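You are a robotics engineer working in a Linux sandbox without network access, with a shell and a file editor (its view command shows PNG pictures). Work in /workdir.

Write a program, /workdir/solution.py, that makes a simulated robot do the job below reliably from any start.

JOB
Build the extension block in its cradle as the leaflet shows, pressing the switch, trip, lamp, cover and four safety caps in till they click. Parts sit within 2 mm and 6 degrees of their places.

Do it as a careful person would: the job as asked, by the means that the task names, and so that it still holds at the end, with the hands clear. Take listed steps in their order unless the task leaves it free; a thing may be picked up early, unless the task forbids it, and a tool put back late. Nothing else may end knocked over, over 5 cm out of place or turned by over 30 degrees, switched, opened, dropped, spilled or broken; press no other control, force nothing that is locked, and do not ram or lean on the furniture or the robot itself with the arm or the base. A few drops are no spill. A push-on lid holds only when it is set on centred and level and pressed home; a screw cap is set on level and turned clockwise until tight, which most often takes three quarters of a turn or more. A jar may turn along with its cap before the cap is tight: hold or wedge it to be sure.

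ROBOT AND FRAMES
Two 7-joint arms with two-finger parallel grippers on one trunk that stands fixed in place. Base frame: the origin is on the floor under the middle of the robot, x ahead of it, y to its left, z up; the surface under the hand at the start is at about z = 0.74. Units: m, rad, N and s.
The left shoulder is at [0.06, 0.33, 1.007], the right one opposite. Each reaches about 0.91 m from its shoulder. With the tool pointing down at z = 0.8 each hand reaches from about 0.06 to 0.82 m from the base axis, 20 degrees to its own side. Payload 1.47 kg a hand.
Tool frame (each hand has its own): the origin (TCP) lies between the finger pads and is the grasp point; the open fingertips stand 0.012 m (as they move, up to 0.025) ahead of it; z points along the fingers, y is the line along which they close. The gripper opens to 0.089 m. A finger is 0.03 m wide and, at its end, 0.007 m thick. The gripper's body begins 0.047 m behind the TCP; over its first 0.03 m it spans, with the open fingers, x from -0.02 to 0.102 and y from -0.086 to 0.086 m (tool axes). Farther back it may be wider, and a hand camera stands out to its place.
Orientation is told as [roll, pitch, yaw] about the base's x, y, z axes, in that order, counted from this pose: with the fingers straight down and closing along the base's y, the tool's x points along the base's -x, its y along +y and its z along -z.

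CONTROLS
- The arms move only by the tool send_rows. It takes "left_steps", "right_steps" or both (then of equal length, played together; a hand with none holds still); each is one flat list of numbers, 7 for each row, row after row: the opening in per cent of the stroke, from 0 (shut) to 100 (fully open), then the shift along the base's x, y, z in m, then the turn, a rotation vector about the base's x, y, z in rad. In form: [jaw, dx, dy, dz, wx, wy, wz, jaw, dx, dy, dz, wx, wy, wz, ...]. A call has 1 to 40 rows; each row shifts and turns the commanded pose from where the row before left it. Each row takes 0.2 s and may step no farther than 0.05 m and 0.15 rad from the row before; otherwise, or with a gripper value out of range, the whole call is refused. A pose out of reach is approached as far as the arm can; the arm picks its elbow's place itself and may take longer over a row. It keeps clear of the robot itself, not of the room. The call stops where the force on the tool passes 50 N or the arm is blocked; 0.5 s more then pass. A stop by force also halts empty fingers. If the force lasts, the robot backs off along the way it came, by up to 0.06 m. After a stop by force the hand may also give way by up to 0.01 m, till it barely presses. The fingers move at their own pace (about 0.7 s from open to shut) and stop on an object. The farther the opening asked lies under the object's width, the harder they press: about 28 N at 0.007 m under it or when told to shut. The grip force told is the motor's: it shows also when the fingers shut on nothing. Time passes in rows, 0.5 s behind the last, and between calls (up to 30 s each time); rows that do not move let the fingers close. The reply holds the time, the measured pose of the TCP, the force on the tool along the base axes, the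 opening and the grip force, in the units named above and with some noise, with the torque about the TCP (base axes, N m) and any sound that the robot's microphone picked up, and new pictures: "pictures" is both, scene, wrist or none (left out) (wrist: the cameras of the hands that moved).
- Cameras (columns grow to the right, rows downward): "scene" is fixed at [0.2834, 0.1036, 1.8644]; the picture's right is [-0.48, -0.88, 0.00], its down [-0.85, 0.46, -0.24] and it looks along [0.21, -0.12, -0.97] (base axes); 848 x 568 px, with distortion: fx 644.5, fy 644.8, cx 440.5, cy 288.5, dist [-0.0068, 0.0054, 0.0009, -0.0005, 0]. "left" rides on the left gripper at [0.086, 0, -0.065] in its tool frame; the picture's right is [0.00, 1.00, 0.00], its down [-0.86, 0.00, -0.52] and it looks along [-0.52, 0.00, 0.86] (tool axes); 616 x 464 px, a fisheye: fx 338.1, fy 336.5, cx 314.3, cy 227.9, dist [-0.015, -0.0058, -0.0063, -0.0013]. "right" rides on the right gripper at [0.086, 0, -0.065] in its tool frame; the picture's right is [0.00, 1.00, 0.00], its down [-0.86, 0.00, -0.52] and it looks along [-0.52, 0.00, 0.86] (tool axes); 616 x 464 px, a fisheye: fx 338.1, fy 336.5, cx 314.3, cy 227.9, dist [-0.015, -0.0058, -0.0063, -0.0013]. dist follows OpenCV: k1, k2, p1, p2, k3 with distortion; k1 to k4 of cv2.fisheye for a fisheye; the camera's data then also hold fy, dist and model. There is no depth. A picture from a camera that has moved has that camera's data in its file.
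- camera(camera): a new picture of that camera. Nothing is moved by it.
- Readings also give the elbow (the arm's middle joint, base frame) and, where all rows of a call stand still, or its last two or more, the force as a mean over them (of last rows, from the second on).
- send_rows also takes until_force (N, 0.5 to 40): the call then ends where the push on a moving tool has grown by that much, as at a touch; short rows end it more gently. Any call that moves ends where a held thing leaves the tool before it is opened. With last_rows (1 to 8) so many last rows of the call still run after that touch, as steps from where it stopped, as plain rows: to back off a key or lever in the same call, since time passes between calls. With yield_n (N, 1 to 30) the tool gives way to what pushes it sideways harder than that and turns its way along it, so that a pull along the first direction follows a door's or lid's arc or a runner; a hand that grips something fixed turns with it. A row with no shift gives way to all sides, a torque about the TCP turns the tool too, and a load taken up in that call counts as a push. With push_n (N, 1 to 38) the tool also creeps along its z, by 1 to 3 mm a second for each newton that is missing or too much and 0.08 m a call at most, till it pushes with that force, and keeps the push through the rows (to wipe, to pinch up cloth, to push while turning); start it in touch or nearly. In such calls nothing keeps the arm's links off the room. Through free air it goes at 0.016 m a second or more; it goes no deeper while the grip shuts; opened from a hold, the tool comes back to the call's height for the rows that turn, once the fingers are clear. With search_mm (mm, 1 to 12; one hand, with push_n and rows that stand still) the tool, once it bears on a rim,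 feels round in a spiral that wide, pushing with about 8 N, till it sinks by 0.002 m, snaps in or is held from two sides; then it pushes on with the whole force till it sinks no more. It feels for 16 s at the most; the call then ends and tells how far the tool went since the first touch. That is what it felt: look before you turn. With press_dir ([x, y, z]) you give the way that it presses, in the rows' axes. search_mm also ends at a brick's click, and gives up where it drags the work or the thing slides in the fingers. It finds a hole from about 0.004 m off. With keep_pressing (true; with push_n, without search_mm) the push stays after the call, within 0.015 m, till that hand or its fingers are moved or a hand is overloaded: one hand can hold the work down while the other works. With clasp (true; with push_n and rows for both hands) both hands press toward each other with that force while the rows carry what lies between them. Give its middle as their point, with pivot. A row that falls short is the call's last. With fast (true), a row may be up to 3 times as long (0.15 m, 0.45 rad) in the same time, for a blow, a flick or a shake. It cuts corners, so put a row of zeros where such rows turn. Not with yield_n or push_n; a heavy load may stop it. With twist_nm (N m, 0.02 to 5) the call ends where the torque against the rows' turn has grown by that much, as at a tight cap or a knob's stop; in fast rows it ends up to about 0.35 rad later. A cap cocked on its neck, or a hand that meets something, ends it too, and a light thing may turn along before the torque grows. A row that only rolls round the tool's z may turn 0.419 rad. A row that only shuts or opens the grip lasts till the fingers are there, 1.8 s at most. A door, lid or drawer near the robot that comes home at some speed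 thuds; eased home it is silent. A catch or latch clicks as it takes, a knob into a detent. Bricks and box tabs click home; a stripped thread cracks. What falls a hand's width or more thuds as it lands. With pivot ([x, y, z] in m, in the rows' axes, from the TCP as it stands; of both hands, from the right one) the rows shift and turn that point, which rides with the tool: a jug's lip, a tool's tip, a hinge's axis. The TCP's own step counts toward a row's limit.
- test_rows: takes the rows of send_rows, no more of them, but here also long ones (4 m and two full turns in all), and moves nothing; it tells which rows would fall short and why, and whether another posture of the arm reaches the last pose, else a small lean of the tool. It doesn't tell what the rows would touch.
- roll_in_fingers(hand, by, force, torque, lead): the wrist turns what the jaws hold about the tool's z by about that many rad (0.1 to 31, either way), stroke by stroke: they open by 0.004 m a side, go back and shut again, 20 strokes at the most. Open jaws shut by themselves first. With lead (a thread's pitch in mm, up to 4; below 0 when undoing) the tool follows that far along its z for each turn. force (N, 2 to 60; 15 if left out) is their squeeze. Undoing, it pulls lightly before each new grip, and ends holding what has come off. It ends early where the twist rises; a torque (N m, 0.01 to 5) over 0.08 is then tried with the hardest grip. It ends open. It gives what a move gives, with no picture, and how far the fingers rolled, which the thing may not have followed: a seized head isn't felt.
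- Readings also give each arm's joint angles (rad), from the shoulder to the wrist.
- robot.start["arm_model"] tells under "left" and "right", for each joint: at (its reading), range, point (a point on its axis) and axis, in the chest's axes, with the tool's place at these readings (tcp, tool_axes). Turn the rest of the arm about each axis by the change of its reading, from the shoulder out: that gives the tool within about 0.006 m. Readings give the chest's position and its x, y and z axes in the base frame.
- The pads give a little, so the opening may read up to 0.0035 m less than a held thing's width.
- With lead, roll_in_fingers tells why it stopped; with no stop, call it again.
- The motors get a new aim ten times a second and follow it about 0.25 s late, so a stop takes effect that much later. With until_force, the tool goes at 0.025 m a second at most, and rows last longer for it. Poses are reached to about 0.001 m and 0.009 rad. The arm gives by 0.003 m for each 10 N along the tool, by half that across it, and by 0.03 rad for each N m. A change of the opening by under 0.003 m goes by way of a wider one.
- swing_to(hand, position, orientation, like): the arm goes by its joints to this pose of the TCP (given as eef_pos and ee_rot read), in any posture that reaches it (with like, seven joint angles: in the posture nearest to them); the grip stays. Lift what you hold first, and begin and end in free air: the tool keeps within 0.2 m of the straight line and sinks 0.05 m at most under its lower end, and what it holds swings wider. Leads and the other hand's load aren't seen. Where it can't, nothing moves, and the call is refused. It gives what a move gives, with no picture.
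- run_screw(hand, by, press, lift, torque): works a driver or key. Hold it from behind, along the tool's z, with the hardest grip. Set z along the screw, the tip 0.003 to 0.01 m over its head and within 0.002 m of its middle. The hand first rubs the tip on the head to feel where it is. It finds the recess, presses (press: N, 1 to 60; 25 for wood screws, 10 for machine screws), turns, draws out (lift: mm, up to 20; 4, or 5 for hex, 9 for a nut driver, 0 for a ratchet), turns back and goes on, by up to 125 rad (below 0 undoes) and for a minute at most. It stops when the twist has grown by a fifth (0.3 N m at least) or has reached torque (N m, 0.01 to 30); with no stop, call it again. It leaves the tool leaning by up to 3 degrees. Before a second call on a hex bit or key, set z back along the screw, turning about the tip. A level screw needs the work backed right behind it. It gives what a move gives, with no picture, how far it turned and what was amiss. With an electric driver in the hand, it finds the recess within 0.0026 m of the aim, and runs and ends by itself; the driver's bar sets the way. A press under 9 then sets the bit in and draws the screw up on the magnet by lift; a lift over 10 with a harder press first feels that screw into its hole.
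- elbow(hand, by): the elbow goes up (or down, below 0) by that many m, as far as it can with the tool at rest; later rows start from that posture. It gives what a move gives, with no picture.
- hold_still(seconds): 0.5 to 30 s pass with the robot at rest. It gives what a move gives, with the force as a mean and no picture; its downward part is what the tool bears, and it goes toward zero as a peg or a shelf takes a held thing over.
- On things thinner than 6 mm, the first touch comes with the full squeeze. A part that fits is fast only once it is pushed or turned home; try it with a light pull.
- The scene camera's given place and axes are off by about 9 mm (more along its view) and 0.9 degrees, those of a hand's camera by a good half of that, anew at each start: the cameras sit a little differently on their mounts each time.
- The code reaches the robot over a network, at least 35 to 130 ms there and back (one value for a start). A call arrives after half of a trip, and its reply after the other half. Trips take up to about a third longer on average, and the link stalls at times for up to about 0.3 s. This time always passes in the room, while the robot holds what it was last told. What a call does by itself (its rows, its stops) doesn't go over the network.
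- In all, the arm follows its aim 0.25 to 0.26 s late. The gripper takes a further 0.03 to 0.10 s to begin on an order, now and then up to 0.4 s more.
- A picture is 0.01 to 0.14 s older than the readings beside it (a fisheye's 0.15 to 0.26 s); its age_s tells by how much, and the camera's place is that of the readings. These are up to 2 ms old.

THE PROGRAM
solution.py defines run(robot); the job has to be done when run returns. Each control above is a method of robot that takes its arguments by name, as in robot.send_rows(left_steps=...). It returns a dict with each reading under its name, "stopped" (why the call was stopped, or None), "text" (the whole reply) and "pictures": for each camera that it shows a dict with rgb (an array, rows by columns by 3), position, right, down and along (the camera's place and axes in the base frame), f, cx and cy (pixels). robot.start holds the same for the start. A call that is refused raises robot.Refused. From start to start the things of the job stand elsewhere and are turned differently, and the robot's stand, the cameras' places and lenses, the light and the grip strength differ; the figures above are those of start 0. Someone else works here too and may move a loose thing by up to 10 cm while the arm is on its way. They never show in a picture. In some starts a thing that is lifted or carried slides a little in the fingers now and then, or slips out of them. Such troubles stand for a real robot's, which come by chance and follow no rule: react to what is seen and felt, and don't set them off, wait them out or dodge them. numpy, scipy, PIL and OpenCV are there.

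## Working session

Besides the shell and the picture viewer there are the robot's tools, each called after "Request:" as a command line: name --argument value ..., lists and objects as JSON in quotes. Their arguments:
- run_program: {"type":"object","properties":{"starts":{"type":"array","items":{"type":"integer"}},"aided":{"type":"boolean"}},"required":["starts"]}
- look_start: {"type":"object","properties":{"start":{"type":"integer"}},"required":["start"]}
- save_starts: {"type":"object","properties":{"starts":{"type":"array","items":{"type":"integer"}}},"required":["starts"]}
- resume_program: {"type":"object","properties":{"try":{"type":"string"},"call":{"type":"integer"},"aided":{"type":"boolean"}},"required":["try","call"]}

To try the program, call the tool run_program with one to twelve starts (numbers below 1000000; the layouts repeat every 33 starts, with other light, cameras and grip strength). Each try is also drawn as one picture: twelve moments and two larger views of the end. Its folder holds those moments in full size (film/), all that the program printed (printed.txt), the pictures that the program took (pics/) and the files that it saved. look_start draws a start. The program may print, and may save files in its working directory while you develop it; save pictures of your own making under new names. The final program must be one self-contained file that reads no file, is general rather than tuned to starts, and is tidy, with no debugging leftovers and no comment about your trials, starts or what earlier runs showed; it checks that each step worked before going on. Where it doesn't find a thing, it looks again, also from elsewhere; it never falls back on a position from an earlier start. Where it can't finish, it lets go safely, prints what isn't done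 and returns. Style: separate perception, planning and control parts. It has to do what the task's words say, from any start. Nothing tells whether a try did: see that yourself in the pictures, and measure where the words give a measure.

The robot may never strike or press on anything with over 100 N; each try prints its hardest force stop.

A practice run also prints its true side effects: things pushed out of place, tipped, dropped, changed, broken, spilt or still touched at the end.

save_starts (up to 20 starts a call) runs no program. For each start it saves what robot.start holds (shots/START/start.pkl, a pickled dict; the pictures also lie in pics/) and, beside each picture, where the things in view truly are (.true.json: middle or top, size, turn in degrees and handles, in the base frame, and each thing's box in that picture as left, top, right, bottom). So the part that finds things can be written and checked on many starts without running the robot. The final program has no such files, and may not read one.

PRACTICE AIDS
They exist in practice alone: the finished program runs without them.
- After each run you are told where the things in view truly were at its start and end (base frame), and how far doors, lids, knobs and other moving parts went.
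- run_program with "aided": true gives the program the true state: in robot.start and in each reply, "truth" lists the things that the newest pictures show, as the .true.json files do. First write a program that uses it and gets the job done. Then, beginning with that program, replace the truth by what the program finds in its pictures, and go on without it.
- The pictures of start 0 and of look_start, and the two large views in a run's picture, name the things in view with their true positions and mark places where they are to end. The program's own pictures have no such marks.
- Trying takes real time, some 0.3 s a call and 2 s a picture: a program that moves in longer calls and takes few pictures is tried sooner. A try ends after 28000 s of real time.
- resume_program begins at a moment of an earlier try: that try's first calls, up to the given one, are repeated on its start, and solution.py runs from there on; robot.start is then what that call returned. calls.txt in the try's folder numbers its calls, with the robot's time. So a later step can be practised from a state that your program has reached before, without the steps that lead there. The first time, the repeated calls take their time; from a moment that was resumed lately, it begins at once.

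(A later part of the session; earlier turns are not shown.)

```bash
cd /workdir; cat src/70_hand.py src/80_fitter.py src/90_job.py
```

```text
# ======================================================================================
# Control: the hands
# ======================================================================================

SHUT = 0.0015
MOST_ROWS = 40
OPEN_AIR = np.array([(0.5, 0.3, 0.94), (0.52, 0.3, 1.02), (0.43, 0.33, 0.92)])
ROW_GRAIN = np.repeat([1e-4, 1e-3], 3)  # rows are sent in steps that the robot takes without rounding


class Setback(Exception):
    """A step did not work out; the scene has to be looked at again."""


class Link:
    """The robot, with its hands, its latest readings and how many latches it has heard take and let go."""

    def __init__(self, robot):
        self.robot, self.readings = robot, robot.start
        self.hands = [Hand(self, index) for index in range(2)]
        self.clicks = self.pops = 0

    def call(self, control, **arguments):
        try:
            self.readings = getattr(self.robot, control)(**arguments)
        except self.robot.Refused as refusal:
            raise Setback(f"{control} was refused: {refusal}") from None
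        if self.readings["stopped"]:
            for hand in self.hands:
                hand.aim = hand.pose
        sounds = str(self.readings.get("heard"))
        self.clicks += sounds.count("snap") + sounds.count("click")
        self.pops += sounds.count("pop")
        return self.readings


class Hand:
    """Moves one tool and keeps track of the pose and opening that it was told, and of what it holds."""

    def __init__(self, link, index):
        self.link, self.index, self.side = link, index, ("left", "right")[index]
        self.arm = Arm(link.robot.start, self.side)
        self.mount = NOMINAL_MOUNT
        self.aim, self.jaw, self.load = self.pose, STROKE, None

    @property
    def pose(self):
        return tool_pose(self.link.readings, self.side)

    @property
    def joints(self):
        return np.array(self.link.readings[f"{self.side}_joint angles"])

    @property
    def opening(self):
        return self.link.readings[f"{self.side}_width"]

    @property
    def wound_up(self):
        """Whether the arm has drifted into a posture with little room left in its joints."""
        return np.abs(self.joints[[0, 2, 4]]).max() > 2

    def look(self):
        self.follow([self.aim] * 2, pictures="wrist")
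        return View(self.link.readings["pictures"][self.side], self.pose, self.opening, self.mount)

    def set_jaw(self, opening):
        self.jaw = min(opening, STROKE)
        self.follow([self.aim])

    def _rows(self, poses):
        """The argument that takes the tool through some poses, and the aims on the way."""
        rows, aims = [], [self.aim]
        for pose in poses:
            step = np.round(step_between(aims[-1], pose) / ROW_GRAIN) * ROW_GRAIN
            rows += [100 * self.jaw / STROKE, *step.tolist()]
            aims.append(nudged(aims[-1], step))
        return {f"{self.side}_steps": rows}, aims

    def can_follow(self, poses):
        rows = self._rows(poses[::-math.ceil(len(poses) / MOST_ROWS)][::-1])[0]
        return "short" not in self.link.robot.test_rows(**rows)["text"]

    def follow(self, poses, **options):
        """Sends the tool through the poses, a row each. Tells whether it came to the last."""
        for first in range(0, len(poses), MOST_ROWS):
            rows, aims = self._rows(poses[first:first + MOST_ROWS])
            reply = self.link.call("send_rows", **rows, **options)
            arrived = not reply["stopped"] and "out of reach" not in reply["text"]
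            self.aim = aims[-1] if arrived else self.pose
            if "row's line" in str(reply["stopped"]):
                way = [pose for start, end in itertools.pairwise(aims) for pose in line(start, end, ROW_GRAIN[0])]
                self.aim = way[np.argmin(norm(np.array(way)[:, :3, 3] - self.aim[:3, 3]))]
            if self.load and self.opening < SHUT:
                raise Setback(f"the {self.load.kind.name} slipped out of the fingers")
            if not arrived:
                return False
        return True

    def glide(self, goal, step=0.025, **options):
        """A straight move, by at most `step` a row."""
        return self.follow(line(self.aim, goal, step), **options)

    def swing(self, goal):
        """Goes to a pose by the joints, into the plainest posture. Tells whether the robot found a way."""
        angles = Rotation.from_matrix(goal[:3, :3] @ TOOL_DOWN).as_euler("xyz")
        try:
            reply = self.link.call("swing_to", hand=self.side, position=goal[:3, 3].tolist(),
                                   orientation=angles.tolist(), like=self.arm.posture(goal).tolist())
        except Setback:
            return False
        self.aim = self.pose if reply["stopped"] else goal
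        return not reply["stopped"]


class Mover:
    """Takes a hand across the bench while the other one waits at its side."""

    def __init__(self, hands, bench, planner):
        self.hands, self.bench, self.planner = hands, bench, planner

    def parking(self, hand):
        return pose_of(attitude(1.2 * hand.arm.outward), (0.33, 0.5 * hand.arm.outward, 0.97))

    def parked(self, hand):
        return norm(hand.aim[:3, 3] - self.parking(hand)[:3, 3]) < 0.02

    def park(self, hand):
        if not self.parked(hand):
            self.travel(hand, self.parking(hand), alone=False)

    def travel(self, hand, goal, jaw=None, alone=True):
        if not self.reach(hand, goal, jaw, alone):
            self.planner.failures.append((hand.index, goal))
            raise Setback(f"the {hand.side} arm found no way to its goal")

    def reach(self, hand, goal, jaw=None, alone=True):
        """Goes to a pose and sets the jaws on the way. Tells whether it got there."""
        if alone:
            self.park(self.hands[1 - hand.index])
        if not hand.wound_up and self._go(hand, goal, jaw) and not hand.wound_up:
            return True
        self._unwind(hand)
        return self._go(hand, goal, jaw)

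    def _unwind(self, hand):
        """Takes the arm to an easy posture in open air."""
        places = OPEN_AIR * (1, hand.arm.outward, 1)
        for place in places:
            if not self._go(hand, pose_of(hand.aim[:3, :3], place)):
                hand.glide(shifted(hand.aim, Z * max(0, place[2] - hand.aim[2, 3])))
            if any(hand.swing(pose_of(attitude(np.pi), end)) for end in places):
                return

    def _go(self, hand, goal, jaw=None):
        other, jaw = self.hands[1 - hand.index], hand.jaw if jaw is None else jaw
        cloud = np.vstack([hand_cloud(hand.opening, hand.load), hand_cloud(max(jaw, hand.opening * bool(hand.load)))])
        relief = self.bench.relief(also=gripper(other.aim, other.opening))
        for rise, onward in routes(hand.arm, hand.joints, hand.aim, goal, cloud, relief):
            if hand.can_follow(rise + onward):
                if not hand.follow(rise):
                    break
                hand.jaw = jaw
                return hand.follow(onward)
        return False


# ======================================================================================
# Control: taking parts up, handing them over, and putting them in
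# ======================================================================================

GIVE = 0.0005  # metres that the aim has to go on for each newton of push
PROBES = [0, *(0.0012 * way for way in (X, -X, Y, -Y)), *(0.0015 * (s * X + t * Y) for s in BOTH for t in BOTH)]


class Fitter:
    """Carries out plans."""

    def __init__(self, hands, bench, planner, mover, scout):
        self.hands, self.bench, self.planner, self.mover, self.scout = hands, bench, planner, mover, scout
        self.link = hands[0].link
        self.meddled = False  # whether a part has been over the block and did not end in its seat

    def carry_out(self, part, plan, finder):
        """Moves a part as planned. Tells whether a click was heard as it went in."""
        hand, place = self.hands[plan.place.hand], inverse(self.bench.shell) @ plan.place.pose
        self._pick(part, plan.pick, finder)
        if plan.handover:
            self._hand_over(*plan.handover)
        self.meddled, clicks = plan.seats, self.link.clicks
        if not plan.seats:
            self._lower(hand, self._hover(hand, place))
        elif not any(self._insert(hand, self._hover(hand, place), probes) for probes in (PROBES[:5], PROBES)):
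            self._fail(hand, plan.place.tool, f"the {part.kind.name} did not go into its seat")
        self._let_go(hand, part)
        self.meddled = False
        return self.link.clicks > clicks

    def _fail(self, hand, tool, reason):
        self.planner.failures.append((hand.index, tool))
        raise Setback(reason)

    def _pick(self, part, stance, finder):
        hand = self.hands[stance.hand]
        self.mover.travel(hand, backed(stance.tool, STANDOFF), stance.width + self.planner.spare(part, stance))
        self._seize(hand, part.kind, stance, self.scout.recheck(part, hand, finder) @ stance.tool)
        self.bench.lose(part)

    def _seize(self, hand, kind, stance, tool):
        """Comes in along the fingers, feels for the ground under a flat part, shuts, and checks the width held."""
        opening, standoff = hand.jaw, backed(tool, STANDOFF)
        hand.follow([*line(hand.aim, standoff, 0.005), *line(standoff, tool, 0.005)], until_force=5)
        if norm(step_between(hand.pose, tool)[:3]) < 0.003:
            if apply(tool, hand_cloud(stance.width))[:, 2].min() < ground_level(self.bench.shell, tool[:3, 3]) + 0.0015:
                hand.glide(shifted(hand.aim, -0.003 * Z), 0.001, until_force=2.5)
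            hand.set_jaw(0)
            if hand.opening > SHUT and abs(hand.opening - stance.width) < 0.0032:
                miss = apply(inverse(hand.pose), tool[:3, 3])
                hand.load = Part(kind, shifted(inverse(stance.tool) @ stance.pose, miss * (1, 0, 1)))
                return
            hand.set_jaw(opening)
        hand.glide(standoff, 0.01)
        self._fail(hand, tool, f"the fingers did not get hold of the {kind.name}")

    def _hand_over(self, giving, taking):
        giver, taker = self.hands[giving.hand], self.hands[taking.hand]
        self.mover.travel(giver, giving.tool)
        self.mover.travel(taker, backed(taking.tool, WITHDRAWAL), taking.width + 2 * LEAST_SPARE, alone=False)
        try:
            taker.glide(backed(taking.tool, STANDOFF))
            self.scout.check_load(giver, taker)
            grasp = inverse(taking.pose) @ taking.tool
            pair = Grasps([(inverse(giver.load.pose), giving.width, 0), (grasp, taking.width, 0)])
            if pair.gaps([0], [1])[0] < 0.001:
                raise Setback(f"the {giver.load.kind.name} has slid too far to be handed over")
            self._seize(taker, giver.load.kind, taking, giver.pose @ giver.load.pose @ grasp)
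            giver.load = None
            giver.set_jaw(giving.width + 2 * LEAST_SPARE)
        finally:
            empty = taker if giver.load else giver
            empty.glide(backed(empty.aim, WITHDRAWAL), 0.02)
            self.mover.park(empty)

    def _hover(self, hand, place):
        """Brings a part over a place in the shell's frame and trues it up there. Gives the tool's pose for that place."""
        relief, tool = self.bench.relief(), self.bench.shell @ place @ inverse(hand.load.pose)
        lift = max(0.022, relief.lift(tool[None], hand_cloud(hand.opening, hand.load), aside=8, above=8)[0])
        if norm(hand.aim[:3, 3] - tool[:3, 3]) > lift:
            self.mover.travel(hand, shifted(tool, lift * Z))
        else:
            hand.glide(shifted(tool, lift * Z), 0.01)
        slid = self.scout.check_load(hand)
        tool = self.bench.shell @ place @ inverse(hand.load.pose)
        if slid and np.isinf(self.bench.relief().crowding(tool[None], np.array([hand.opening]))[0]):
            raise Setback(f"the {hand.load.kind.name} has slid too far in the fingers")
        hand.glide(shifted(tool, lift * Z), 0.005)
        return tool

    def _sink(self, hand, tool, force, step):
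        """Goes straight down until it pushes with about that force. Gives the height left to the tool's goal."""
        bottom = min(tool[2, 3], hand.aim[2, 3]) - force * GIVE
        hand.glide(shifted(hand.aim, Z * (bottom - hand.aim[2, 3])), step, until_force=force)
        return hand.pose[2, 3] - tool[2, 3]

    def _lower(self, hand, tool):
        if self._sink(hand, tool, 3, 0.004) > 0.005:
            self._fail(hand, tool, f"something is in the way of the {hand.load.kind.name}")

    def _insert(self, hand, tool, probes):
        """Lowers a part and pushes it home; where it catches, it is lifted and tried a little aside. Tells whether it went in."""
        kind, clicks = hand.load.kind, self.link.clicks
        for probe in probes:
            if probe is not PROBES[0]:
                lifted = shifted(hand.aim, 0.004 * Z)
                hand.follow([lifted, shifted(tool, probe + Z * (lifted[2, 3] - tool[2, 3]))])
            if self._sink(hand, tool, 5, 0.004) < 0.003 or self._sink(hand, tool, 10, 0.002) < 0.003:
                for force in (8, 14, 19) if kind.clicks else (8,):
                    if force == 8 or self.link.clicks == clicks:
                        hand.glide(shifted(hand.aim, Z * (hand.pose[2, 3] - force * GIVE - hand.aim[2, 3])), 0.002)
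            if hand.pose[2, 3] - tool[2, 3] < 0.002 or self.link.clicks > clicks:
                return True
        hand.glide(shifted(hand.aim, Z * max(0.004, tool[2, 3] + 0.018 - hand.aim[2, 3])), 0.01)
        return False

    def _let_go(self, hand, part):
        """Takes the push off, opens a little and draws back."""
        hand.glide(hand.pose, 0.01)
        part.pose, hand.load = hand.pose @ hand.load.pose, None
        self.bench.loose.append(part)
        hand.set_jaw(hand.opening + LEAST_SPARE)
        hand.glide(backed(hand.aim, STANDOFF), 0.012)

    def press(self, kind, seat):
        """Presses with shut fingers on a part that lies in its seat. Tells whether that made a click."""
        clicks = self.link.clicks
        for point in apply(self.bench.shell @ seat, kind.press_points):
            stance = self.planner.pressing(point)
            if stance:
                hand, tool = self.hands[stance.hand], shifted(stance.tool, -PRESS_GAP * Z)
                self.mover.travel(hand, shifted(tool, 0.015 * Z), 0)
                self._sink(hand, tool, 16 if kind.clicks else 6, 0.002)
                hand.glide(shifted(tool, 0.03 * Z), 0.01)
        return self.link.clicks > clicks

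    def drag(self, part, start, end):
        """Presses lightly on a part with shut fingers and draws it along."""
        hand, shift = self.hands[start.hand], end.tool[:3, 3] - start.tool[:3, 3]
        self.planner.failures.append((hand.index, start.tool))
        self.mover.travel(hand, shifted(start.tool, 0.02 * Z), 0)
        if abs(self._sink(hand, shifted(start.tool, -0.002 * Z), 3, 0.002)) < 0.005:
            hand.glide(shifted(hand.aim, shift), 0.004, push_n=4, press_dir=[0, 0, -1])
            part.pose = shifted(part.pose, shift)
        hand.aim = shifted(hand.aim, Z * (hand.pose[2, 3] - hand.aim[2, 3]))
        hand.glide(shifted(hand.aim, 0.03 * Z), 0.01)

    def empty_hands(self):
        """Lays down on the mat whatever a hand still holds."""
        for hand in self.hands:
            if hand.load and hand.opening < SHUT:
                self.bench.last_seen[hand.load.kind] = np.r_[hand.pose[:2, 3], TABLE_TOP]
                hand.load = None
            if hand.load:
                stance = self.planner.release(hand.index, hand.load, hand.opening)
                if stance is None:
                    raise Setback(f"there is no place to lay down the {hand.load.kind.name}")
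                self._lower(hand, self._hover(hand, inverse(self.bench.shell) @ stance.pose))
                self._let_go(hand, Part(hand.load.kind, stance.pose))


# ======================================================================================
# The job
# ======================================================================================

ATTEMPTS = 16


class Job:
    """Puts the parts in, in the leaflet's order."""

    def __init__(self, robot):
        self.link = Link(robot)
        self.hands, self.bench = self.link.hands, Bench()
        self.planner = Planner(self.bench, [hand.arm for hand in self.hands])
        self.mover = Mover(self.hands, self.bench, self.planner)
        self.scout = Scout(self.hands, self.bench, self.mover)
        self.fitter = Fitter(self.hands, self.bench, self.planner, self.mover, self.scout)
        self.pressed, self.audit_due = [], False

    def remaining(self):
        return [(kind, seat) for kind in KINDS for seat in kind.seats
                if not any(seat is taken for _, taken in self.bench.seated)]

    def work(self):
        self.persist(self.scout.survey)
        while self.remaining():
            self.audit_due = self.remaining()[0][0] is COVER_KIND
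            self.persist(lambda: self.advance(*self.remaining()[0]))

    def persist(self, step):
        """Repeats a step until it is done; after a setback the hands are emptied and the looks come from elsewhere."""
        for _ in range(ATTEMPTS):
            try:
                self.fitter.empty_hands()
                if step() is not False:
                    self.scout.heading = 0.4
                    return
            except Setback as setback:
                print(f"Trying again: {setback}.")
                self.scout.heading += 1.3
                self.audit_due |= self.fitter.meddled
        raise Setback("too many attempts at one step")

    def advance(self, kind, seat):
        """Takes a part one move nearer to a seat. Tells whether it is home."""
        if self.audit_due and not self.audit():
            return False
        bench, goal = self.bench, self.bench.shell @ seat
        if not any(part.kind is kind for part in bench.loose):
            self.scout.search(kind)
        part = max((part for part in bench.loose if part.kind is kind),
                   key=lambda part: part.centre[1] + 2 * kind.overlaps(goal, part.pose))
        finder = self.scout.inspect(part)
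        distance, angle = kind.offset(part.pose, goal)
        if distance < 0.004 and angle < 0.2 and not any(seat is other for other in self.pressed):
            self.pressed.append(seat)
            return self.accept(part, seat, self.fitter.press(kind, seat))
        drag = self.planner.dragging(part)
        if drag:
            self.fitter.drag(part, *drag)
            return False
        plan = self.planner.plan(part, seat)
        if plan is None:
            self.make_room(part, seat)
            return False
        clicked = self.fitter.carry_out(part, plan, finder)
        return plan.seats and self.accept(part, seat, clicked or kind.clicks and self.fitter.press(kind, seat))

    def accept(self, part, seat, clicked):
        """A part counts as done once it has clicked or is seen in its seat."""
        self.bench.seat(part, seat)
        if not (self.scout.check_seat(part.kind, seat) or clicked):
            self.bench.unseat(part.kind, seat)
            raise Setback(f"the {part.kind.name} is not seen in its seat")
        if self.link.pops:
            self.link.pops = 0
            for kind, taken in self.bench.seated:
                if kind.clicks:
                    self.fitter.press(kind, taken)
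        return True

    def audit(self):
        """Tells whether all that was put in is still in place; what is not has to be done again."""
        upset = [entry for entry in self.scout.audit() if not self.scout.check_seat(*entry)]
        for kind, seat in upset:
            self.bench.unseat(kind, seat)
        self.audit_due = self.fitter.meddled = False
        return not upset

    def make_room(self, part, seat):
        """Takes away the nearest of the parts that block a part or its seat."""
        bench = self.bench
        own = np.vstack([apply(pose, part.kind.shape.cloud[::10]) for pose in (part.pose, bench.shell @ seat)])
        gaps = {other: other.kind.shape.distance(apply(inverse(other.pose), own)).min() for other in bench.loose}
        near = sorted((other for other in gaps if other is not part and gaps[other] < 0.06), key=gaps.get)
        for other in near if self.planner.plan(part, seat, without=near) else ():
            if self.planner.clearing(other):
                finder = self.scout.inspect(other)
                plan = self.planner.clearing(other)
                if plan:
                    self.fitter.carry_out(other, plan, finder)
                    return
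        raise Setback(f"no way was found to take up the {part.kind.name} and put it in")

    def leave(self):
        """Lets go of everything and takes both hands out of the way."""
        for step in (self.fitter.empty_hands, *(functools.partial(self.mover.park, hand) for hand in self.hands)):
            try:
                step()
            except Setback as setback:
                print(f"While leaving: {setback}.")


def run(robot):
    job = Job(robot)
    try:
        job.work()
    except Setback as setback:
        print(f"Giving up: {setback}.")
    job.leave()
    undone = [kind.name for kind, _ in job.remaining()]
    print(f"Not done: {', '.join(undone)}." if undone else "The extension block is built.")
```

```bash
cd /workdir; cat src/20_models.py src/25_kinds.py src/55_bench.py
```

```text
# ======================================================================================
# What the things look like (millimetres, z up from each thing's foot)
# ======================================================================================

(MAT, WOOD, PAD, BLUE, BLACK, SLATE, GREY, WHITE,
 ORANGE, BRASS, YELLOW, RED, GREEN, HOLE, NOT_GROUND) = range(15)
VIVID = [ORANGE, BRASS, YELLOW, RED, GREEN]
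BOTH = (-1, 1)


def pocket(x, y, length, width, top, wall=1.9):
    """The four chamfered walls of a pocket in the lower shell."""
    signs = np.array([(-1, -1), (1, -1), (1, 1), (-1, 1), (-1, -1)])
    outer = np.array([x, y]) + signs * np.array([length, width]) / 2
    inner = outer - signs * wall
    return [Solid(BLUE, [(*ring[k], z) for k in (i, i + 1)
                         for ring, z in ((outer, FLOOR), (outer, top), (inner, FLOOR), (inner, top - 1.75))])
            for i in range(4)]


FLOOR = 2.5
OUTLETS = (-22, 18, 58, 98)
SHELL = Shape(
    [box(BLUE, 264, 58, (0, FLOOR)), box(BLUE, (129.5, 132), 58, (0, 15)), box(BLUE, (-132, -129.5), 58, (0, 3.8))]
    + [box(BLUE, 264, sorted((26.5 * s, 29 * s)), (0, 15)) for s in BOTH]
    + [box(BLUE, (-132, -129.5), sorted((8.3 * s, 29 * s)), (0, 15)) for s in BOTH]
    + [box(BLUE, (x - 6, x + 6), sorted((24.1 * s, 26.1 * s)), (FLOOR, 19)) for s in BOTH for x in (-104, 122)]
    + pocket(-112.9, 0, 18.4, 28.6, 6) + pocket(-87, 0, 24.6, 34.6, 7.2) + pocket(-57, -11, 20.6, 22.6, 7.2)
    + [rod(BLUE, [(FLOOR, 14.9), (10.1, 14.9)], at=(-57, 14))]
    + [wall for s in BOTH for wall in pocket(38, 9.5 * s, 160.5, 7.35, 9.7)]
    + [wall for s in BOTH for x in OUTLETS for wall in pocket(x, 19.5 * s, 18.8, 9.25, 9.1)], pitch=5)
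SHELL_BULK = Shape([box(BLUE, 264, 58, (0, 15))], pitch=6)

# The board with the cradle and the holders, in the frame of the shell that lies in it.
TABLE_TOP, BOARD_THICKNESS = 0.74, 9
BOARD = Shape(
    [box(WOOD, 780, (-56, 179), (-BOARD_THICKNESS, 0)), box(PAD, 184, (62, 140), (-1, 0.2)),
     rod(WOOD, [(0, 21), (8, 21)], at=(-345, 42), sides=12), box(WOOD, (-245.5, -225.5), (-39.5, -6.5), (0, 4))]
    + [box(WOOD, (x - 13, x + 13), (y - 17, y + 17), (0, 12)) for x, y in ((205, -23), (271, -23), (337, -23), (205, 42))]
    + [box(WOOD, sorted((34 * s, 50 * s)), sorted((y + 1.9 * t, y + 7 * t)), (0, 5))
       for s in BOTH for t in BOTH for y in (80, 122)]
    + [box(WOOD, sorted((x * s, 142.4 * s)), sorted((y * t, 39.3 * t)), (0, 6.5))
       for s in BOTH for t in BOTH for x, y in ((132.4, 14), (113, 29.4))], pitch=6)

BOARD_TOP = TABLE_TOP + BOARD_THICKNESS * MM
BOARD_SLAB, BOARD_PAD = BOARD.solids[:2]

# The leaflet on its stand, from the middle of its lower edge.
LEAFLET = Shape([Solid(WHITE, [(210 * s, y, z) for s in BOTH for y, z in ((0, 0), (0, 6), (147, 261), (160, 0))])], pitch=30)
LEAFLET_FOOT = Shape([Solid(WHITE, [(210 * s, y, z) for s in BOTH for y, z in ((0, 0), (0, 6), (14, 30), (15, 0))]),
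                      box(MAT, 420, (-20, 0), (0, 0.1))], pitch=8)

RAIL = Shape([box(BRASS, 155.6, 3.3, (0, 11.2))]
             + [box(BRASS, (x - 5, x + 5), sorted((1.5 * s, 3 * s)), (7.9, 14))
                for x in (-60, -20, 20, 60) for s in BOTH], pitch=3)
TERMINAL = Shape([box(WHITE, 14.1, 24, (0, 12.9))]
                 + [rod(BRASS, [(12.9, 3.9), (14, 3.9)], at=(3 * s, 5 * t), sides=12) for s in BOTH for t in BOTH]
                 + [rod(HOLE, [(-7.15, 3.4), (7.15, 3.4)], at=(5 * s, 5.9), sides=12, axis="x") for s in BOTH], pitch=2)
ENTRY = Shape([box(SLATE, 3.25, 15, (0, 17.4)), rod(HOLE, [(-4.35, 7.6), (4.35, 7.6)], at=(0, 8.6), sides=12, axis="x")]
              + [box(SLATE, sorted((1.625 * s, 4.25 * s)), 21.6, (0, 17.4)) for s in BOTH], pitch=2)
SWITCH = Shape([box(BLACK, 19.6, 29.6, (0, 24.7)), box(RED, 17.3, 26.3, (24.7, 29.7)),
                box(RED, 17.3, 26.3, (29.7, 31.7), taper=(2.2, 2.2))])
TRIP = Shape([box(BLACK, 15.6, 17.6, (0, 24.5)), rod(YELLOW, [(24.5, 9.1), (30.6, 9.1), (32, 6)], sides=16)], pitch=2)
LAMP = Shape([rod(GREEN, [(0, 9.2), (24.7, 9.2)], sides=16),
              rod(GREEN, [(24.7, 7.5), (29.2, 7.5), (31.4, 4.3)], sides=16)], pitch=2)
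INSERT = Shape([box(GREY, 34.1, 45.2, (15.1, 24.5)), box(GREY, 29.2, 39.4, (24.5, 27.9))]
               + [box(GREY, 13.8, sorted((17.4 * s, 21.8 * s)), (0, 15.1)) for s in BOTH]
               + [rod(HOLE, [(15, 6.4), (28, 6.4)], at=(0, 9.5 * s), sides=12) for s in BOTH], pitch=3)
CAP = Shape([rod(ORANGE, [(11.6, 29.8), (12.7, 29.8)], sides=28), box(ORANGE, 6.8, 23.8, (12.7, 25))]
            + [rod(ORANGE, [(0, 2.4), (1.5, 4.2), (11.6, 4.2)], at=(0, 9.4 * s), sides=12) for s in BOTH], pitch=2)
COVER = Shape([box(WHITE, x, 58.4, (13.6, 15.6))
               for x in ((-132.2, -95.9), (-78.1, -37.1), (-6.9, 2.9), (33.1, 42.9), (73.1, 82.9), (113.1, 132.2))]
              + [box(WHITE, x, sorted((y * s, 29.2 * s)), (z, 15.6)) for s in BOTH
                 for x, y, z in ((264.4, 20.1, 13.6), ((-95.9, -78.1), 13.35, 13.6), (264.4, 26.7, 0))]
              + [box(WHITE, sorted((129.7 * s, 132.2 * s)), 58.4, (0, 15.6)) for s in BOTH]
              + [rod(HOLE, [(13.5, d), (15.7, d)], at=(-57, y), sides=12) for y, d in ((14, 8.3), (-11, 9.6))], pitch=5)

# One finger: y outward from the face of its pad, z back from its tip (negative).
FINGER = Shape([box(BLACK, 29.2, (0.2, 2.3), (-37.9, -0.2)), box(BLACK, 31.4, (2.3, 7.35), (-39, -1.3)),
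                box(BLACK, 16.5, (7.35, 13.8), (-36, -10.3))], pitch=2)
FINGER_BULK = Shape([*FINGER.solids[:2], box(BLACK, 16.5, (7.35, 14), (-36, -6.4))], pitch=3)
KNUCKLE = Shape([Solid(BLACK, [(x * s, y, z) for s in BOTH for x, y, z in (
    (14, 2, -38), (14, 15, -36), (12, 38, -52), (8, 60, -64), (8, 60, -92), (14, 2, -70))])], pitch=8)
# The gripper's body with its camera and plug, and the wrist behind it, in the tool frame.
PALM = Shape([Solid(WHITE, [(x * s, y * t, z) for s in BOTH for t in BOTH
                            for x, y, z in ((21, 45, -47), (30, 52, -65), (38, 52, -100), (38, 42, -150))]),
              Solid(BLACK, [(x, 15 * s, z) for s in BOTH
                            for x, z in ((72, -76), (98, -65), (110, -92), (84, -104))]),
              Solid(BLACK, [(x, 6 * s, z) for s in BOTH for x, z in ((30, -112), (30, -132), (80, -80), (80, -104))]),
              box(BLACK, (-58, -30), 46, (-130, -82)), rod(WHITE, [(-290, 96), (-150, 84)], sides=8)], pitch=10)


def fingertip_lead(opening):
    """How far the linkage puts the fingertips ahead of the tool's origin at an opening."""
    return np.sqrt(0.055 ** 2 - (opening / 2 - 0.009) ** 2) - 0.0299


def finger_poses(opening):
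    """The two fingers' poses in the tool frame."""
    return [pose_of(np.diag([s, s, 1.0]), (0, s * opening / 2, fingertip_lead(opening))) for s in BOTH]


def jaws(tool, opening):
    """The moving bodies of a gripper at a pose."""
    return [(shape, tool @ pose) for shape in (FINGER, KNUCKLE) for pose in finger_poses(opening)]


def gripper(tool, opening):
    return jaws(tool, opening) + [(PALM, tool)]


# ======================================================================================
# The parts of the job, in the leaflet's order, and where they belong in the shell
# ======================================================================================


class Kind:
    """One sort of part: its shape, the ways in which it can lie, and its seats."""

    DIRECTIONS = unit(np.array([p for p in itertools.product(range(-4, 5), repeat=3) if np.abs(p).max() == 4], float))
    INSIDE, AROUND = 96, 24

    def __init__(self, name, shape, seats=(), tips=(), symmetry=2, reversible=False, clicks=False, press_at=(0,)):
        self.name, self.shape, self.clicks = name, shape, clicks
        self.press_points = np.array([(x * MM, 0, shape.high[2]) for x in press_at])
        self.seats = [pose_of(position=np.array(seat) * MM) for seat in seats]
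        self.round, self.slender = symmetry > 2, shape.size[0] > 8 * shape.size[1:].max()
        self.twins = np.array([about(shape.middle, turn(Z * 2 * np.pi * k / symmetry) @ turn(X * np.pi * flip))
                               for flip in range(1 + reversible) for k in range(symmetry)])
        self.lookalikes = [about(shape.middle, rotation) for rotation in Rotation.create_group("O").as_matrix()
                           if (np.abs(np.abs(rotation) @ shape.size / shape.size - 1) < 0.25).all()]
        self.rests = np.array([self._rest(np.radians([*tip, 0])) for tip in ((0, 0), *tips)])

    def _rest(self, tip):
        """The part on the level z = 0, tipped about like that, with its middle over the origin."""
        faces = ConvexHull(self.shape.corners).equations
        face = faces[np.argmin(faces[:, :3] @ turn(tip)[2])]
        rotation = shortest_turn(turn(tip) @ face[:3], -Z) @ turn(tip)
        return pose_of(rotation, [*(-rotation @ self.shape.middle)[:2], -face[3]])

    def aspects(self):
        """For each of many directions: points over what is seen and round it, their colours, and the area."""
        return [np.array(column) for column in zip(*map(self._aspect, self.DIRECTIONS))]

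    def _aspect(self, direction):
        shape = self.shape
        seen = np.flatnonzero(shape.skin_normals @ direction > 0.01)
        seen = seen[~shape.crosses(direction, shape.skin_points[seen] + 0.05 * MM * shape.skin_normals[seen])]
        seen = seen[np.argsort(shape.skin_colours[seen] + 0.618 * seen % 1)]
        sums = np.cumsum(shape.skin_areas[seen] * (shape.skin_normals[seen] @ direction))
        seen = seen[np.searchsorted(sums, (np.arange(self.INSIDE) + 0.5) / self.INSIDE * sums[-1])]
        axes = np.array([perpendicular(direction), np.cross(direction, perpendicular(direction))])
        hull = shape.corners[ConvexHull(shape.corners @ axes.T).vertices]
        sides = np.roll(hull, -1, axis=0) - hull
        ends = np.cumsum(norm(sides @ axes.T))
        places = (np.arange(self.AROUND) + 0.5) / self.AROUND * ends[-1]
        side = np.searchsorted(ends, places)
        around = hull[side] + sides[side] * (1 - (ends[side] - places) / norm(sides[side] @ axes.T))[:, None]
        around += 0.004 * unit(np.cross(sides[side], direction))
        return (np.vstack([shape.skin_points[seen], around]).astype(np.float32),
                np.r_[shape.skin_colours[seen], np.full(self.AROUND, shape.solids[0].colour)], sums[-1])

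    def centre(self, pose):
        return apply(pose, self.shape.middle)

    def nearest_rest(self, pose):
        """The part lying over the origin in the way that is nearest to a pose."""
        rests = (self.rests[:, None] @ self.twins).reshape(-1, 4, 4)
        rest = rests[np.argmax(rests[:, 2, :3] @ pose[2, :3])]
        rotation = shortest_turn(pose[:3, :3] @ rest[2, :3], Z) @ pose[:3, :3]
        return pose_of(rotation, self.centre(rest) - rotation @ self.shape.middle)

    def overlaps(self, pose, other):
        local = apply(inverse(pose), self.centre(other)) - self.shape.middle
        return (np.abs(local) < self.shape.size / 2 + 0.005).all()

    def nearest_twin(self, pose, goal):
        """Of the poses that cannot be told from the given one, the nearest to a goal."""
        twins = pose @ self.twins
        return twins[np.argmax(np.sum(twins[:, :3, :3] * goal[:3, :3], axis=(1, 2)))]

    def offset(self, pose, goal):
        """Distance and angle between two poses of the part, its symmetry allowed for."""
        likeness = (np.sum(self.nearest_twin(pose, goal)[:3, :3] * goal[:3, :3]) - 1) / 2
        angle = np.arccos(np.clip(pose[:3, 2] @ goal[:3, 2] if self.round else likeness, -1, 1))
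        return norm(self.centre(pose) - self.centre(goal)), angle


class Part:
    """A part at a pose."""

    def __init__(self, kind, pose):
        self.kind, self.pose = kind, pose

    @property
    def body(self):
        return self.kind.shape, self.pose

    @property
    def centre(self):
        return self.kind.centre(self.pose)


SHELL_KIND = Kind("shell", SHELL_BULK)
LEAFLET_KIND = Kind("leaflet", LEAFLET_FOOT, symmetry=1)
COVER_KIND = Kind("cover", COVER, [(0, 0, 15)], ((90, 0), (-90, 0), (180, 0)), symmetry=1, clicks=True, press_at=(-115, 122))
ANY_SIDE = ((90, 0), (0, 90), (180, 0))
KINDS = [
    Kind("contact rail", RAIL, [(38, 9.5 * s, FLOOR) for s in BOTH], ((80, 0), (180, 0))),
    Kind("terminal block", TERMINAL, [(-113, 0, FLOOR)], ANY_SIDE),
    Kind("cord entry", ENTRY, [(-130.75, 0, 3.8)], ANY_SIDE[:2], reversible=True),
    Kind("switch", SWITCH, [(-87, 0, FLOOR)], ANY_SIDE, clicks=True),
    Kind("trip", TRIP, [(-57, -11, FLOOR)], ANY_SIDE[:2], clicks=True),
    Kind("lamp", LAMP, [(-57, 14, FLOOR)], ((0, 90),), symmetry=12, clicks=True),
    Kind("outlet insert", INSERT, [(x, 0, FLOOR) for x in OUTLETS], ((90, 0), (0, 55), (180, 0))),
    COVER_KIND,
    Kind("safety cap", CAP, [(x, 0, 21.5) for x in OUTLETS], ((0, 39), (0, 132), (102, 0), (180, 0)), clicks=True),
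]


# ======================================================================================
# Planning: the bench as far as it is known, and where there is room on it
# ======================================================================================

LEAST_SPARE = 0.004


class Bench:
    """All that has been found so far."""

    def __init__(self):
        self.shell = self.leaflet = None
        self.loose, self.seated, self.last_seen = [], [], {}
        self.clutter = np.empty((0, 3))

    def parts(self, but=()):
        """The bodies of the seated and the loose parts, but for some parts or seats."""
        skipped = set(map(id, but))
        return ([(kind.shape, self.shell @ seat) for kind, seat in self.seated if id(seat) not in skipped]
                + [part.body for part in self.loose if id(part) not in skipped])

    @property
    def covered(self):
        return any(kind is COVER_KIND for kind, _ in self.seated)

    def seat(self, part, seat):
        self.loose.remove(part)
        self.seated.append((part.kind, seat))

    def unseat(self, kind, seat):
        self.seated = [entry for entry in self.seated if entry[1] is not seat]
        self.loose.append(Part(kind, self.shell @ seat))

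    def relief(self, but=(), also=()):
        fixtures = (BOARD, self.shell), (SHELL, self.shell), (LEAFLET, self.leaflet)
        return Relief([body for body in fixtures if body[1] is not None] + self.parts(but) + list(also), self.clutter)

    def lose(self, part):
        """A part no longer lies where it did."""
        self.loose.remove(part)
        self.last_seen[part.kind] = part.centre

    def missing(self):
        """The kinds of the parts whose places are not known."""
        known = [kind for kind, _ in self.seated] + [part.kind for part in self.loose]
        return [kind for kind in KINDS for _ in kind.seats[known.count(kind):]]


def jaw_clouds(cloud, openings, leads):
    """Points of both fingers or knuckles in the tool frame, for each of many openings."""
    one = cloud + np.stack([0 * openings, openings / 2, leads], axis=-1)[:, None]
    return np.concatenate([one, one * (-1, -1, 1)], axis=1).astype(np.float32)


def hand_cloud(opening, load=None):
    """Points all over a gripper and what it holds, in the tool frame."""
    bodies = gripper(np.eye(4), opening) + ([load.body] if load else [])
    return np.vstack([apply(pose, shape.cloud) for shape, pose in bodies])


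class Relief:
    """The height of the bench at every millimetre, with margins of several widths round all things."""

    def __init__(self, bodies=(), clutter=np.empty((0, 3)), floor=TABLE_TOP):
        self.heights = np.full(np.round(np.ptp(WORK_AREA, axis=0) / MM).astype(int), floor, np.float32)
        for shape, pose in bodies:
            for solid in shape.solids:
                self._add(solid, pose)
        self.tight = self._grown(1, 0.7)
        np.maximum.at(self.heights, self.cells(clutter), clutter[:, 2])
        self.snug, self.roomy, self.wide = self._grown(3, 1.2), self._grown(6, 2), self._grown(8, 6)

    def cells(self, points):
        cells = ((points[..., :2] - np.float32(WORK_AREA[0])) / MM + 0.5).astype(np.int32)
        return tuple(cells[..., k].clip(0, self.heights.shape[k] - 1) for k in range(2))

    def _add(self, solid, pose):
        rows, columns = self.cells(apply(pose, solid.corners))
        window = np.s_[rows.min():rows.max() + 1, columns.min():columns.max() + 1]
        x, y = (low + cells * MM for low, cells in zip(WORK_AREA[0], np.ogrid[window]))
        top, bottom = np.inf, -np.inf
        for a, b, c, d in solid.planes @ inverse(pose):
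            if c > -1e-7:
                top = np.minimum(top, -(a * x + b * y + d) / max(c, 1e-7))
            else:
                bottom = np.maximum(bottom, -(a * x + b * y + d) / c)
        self.heights[window] = np.maximum(self.heights[window], np.where(top >= bottom, top, 0))

    def _grown(self, aside, above):
        return cv2.dilate(self.heights, np.ones((2 * aside + 1, 2 * aside + 1), np.uint8)) + np.float32(above * MM)

    def _depths(self, tools, clouds, *layers):
        """How far the clouds at each pose reach down into each layer."""
        points = apply_all(tools.astype(np.float32), clouds.astype(np.float32))
        cells = self.cells(points)
        return [(layer[cells] - points[..., 2]).max(axis=1) for layer in layers]

    def lift(self, tools, cloud, aside=25, above=15):
        """How much higher each pose has to be for a cloud to pass well clear of everything."""
        return self._depths(tools, cloud, self._grown(aside, above))[0]

    def crowding(self, tools, widths, spare=LEAST_SPARE):
        """How tight the room is at each pose for jaws that open so much wider; infinite where they would touch."""
        costs = np.zeros(len(tools))
        openings = widths + spare
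        leads = np.maximum(fingertip_lead(widths), fingertip_lead(openings))
        for finger, knuckle, palm in ((FINGER_BULK.corners, KNUCKLE.corners, PALM.corners), (FINGER_BULK.cloud, KNUCKLE.cloud, PALM.cloud)):
            free = np.flatnonzero(np.isfinite(costs))
            for some in np.array_split(free, len(free) * len(finger) // 50000 + 1):
                fingers, knuckles = (jaw_clouds(cloud, openings[some], leads[some]) for cloud in (finger, knuckle))
                tight, snug, roomy = self._depths(tools[some], fingers, self.tight, self.snug, self.roomy)
                grazing, near = self._depths(tools[some], knuckles, self.snug, self.wide)
                body, = self._depths(tools[some], palm, self.wide)
                costs[some] = np.where(np.max([tight - MM, grazing, body], axis=0) > 0, np.inf,
                                       4 * tight.clip(0) / MM + 1.5 * (snug > 0) + 0.7 * (roomy > 0) + 0.4 * near.clip(0) / MM
                                       + 50 * np.abs(tools[some, 2, 1]) * (tight > -MM))
        return costs

    def slides(self, shape, start, end, shifts):
        """Those of the shifts for which a thing has a free way from its pose, and room in the pose in which it ends."""
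        core = shape.middle + (shape.cloud[::4] - shape.middle) * (1 - 0.003 / shape.size)
        for pose, share in [(end, 1), *((start, share) for share in np.linspace(0.04, 0.96, 24))]:
            poses = shifted(np.repeat(pose[None], len(shifts), axis=0), share * shifts)
            shifts = shifts[self._depths(poses, core, self.heights)[0] < 0.002]
        return shifts

    def free_spots(self, kind, rest, near):
        """For each of a dozen headings, the roomiest pose on the mat near a point."""
        room = MM * cv2.distanceTransform((self.heights < TABLE_TOP + MM).astype(np.uint8), cv2.DIST_L2, 3)
        places = np.mgrid[0.34:0.5:0.015, -0.3:0.3:0.015, TABLE_TOP:1].reshape(3, -1).T
        spots = []
        for pose in turned_copies(rest, 12):
            rooms = room[self.cells(apply(pose, kind.shape.cloud[::5]) + places[:, None])].min(axis=1)
            best = np.argmax(np.minimum(rooms, 0.06) - 0.15 * norm(places[:, :2] - near) - (rooms < 0.012))
            if rooms[best] >= 0.012:
                spots.append(shifted(pose, places[best]))
        return spots
```

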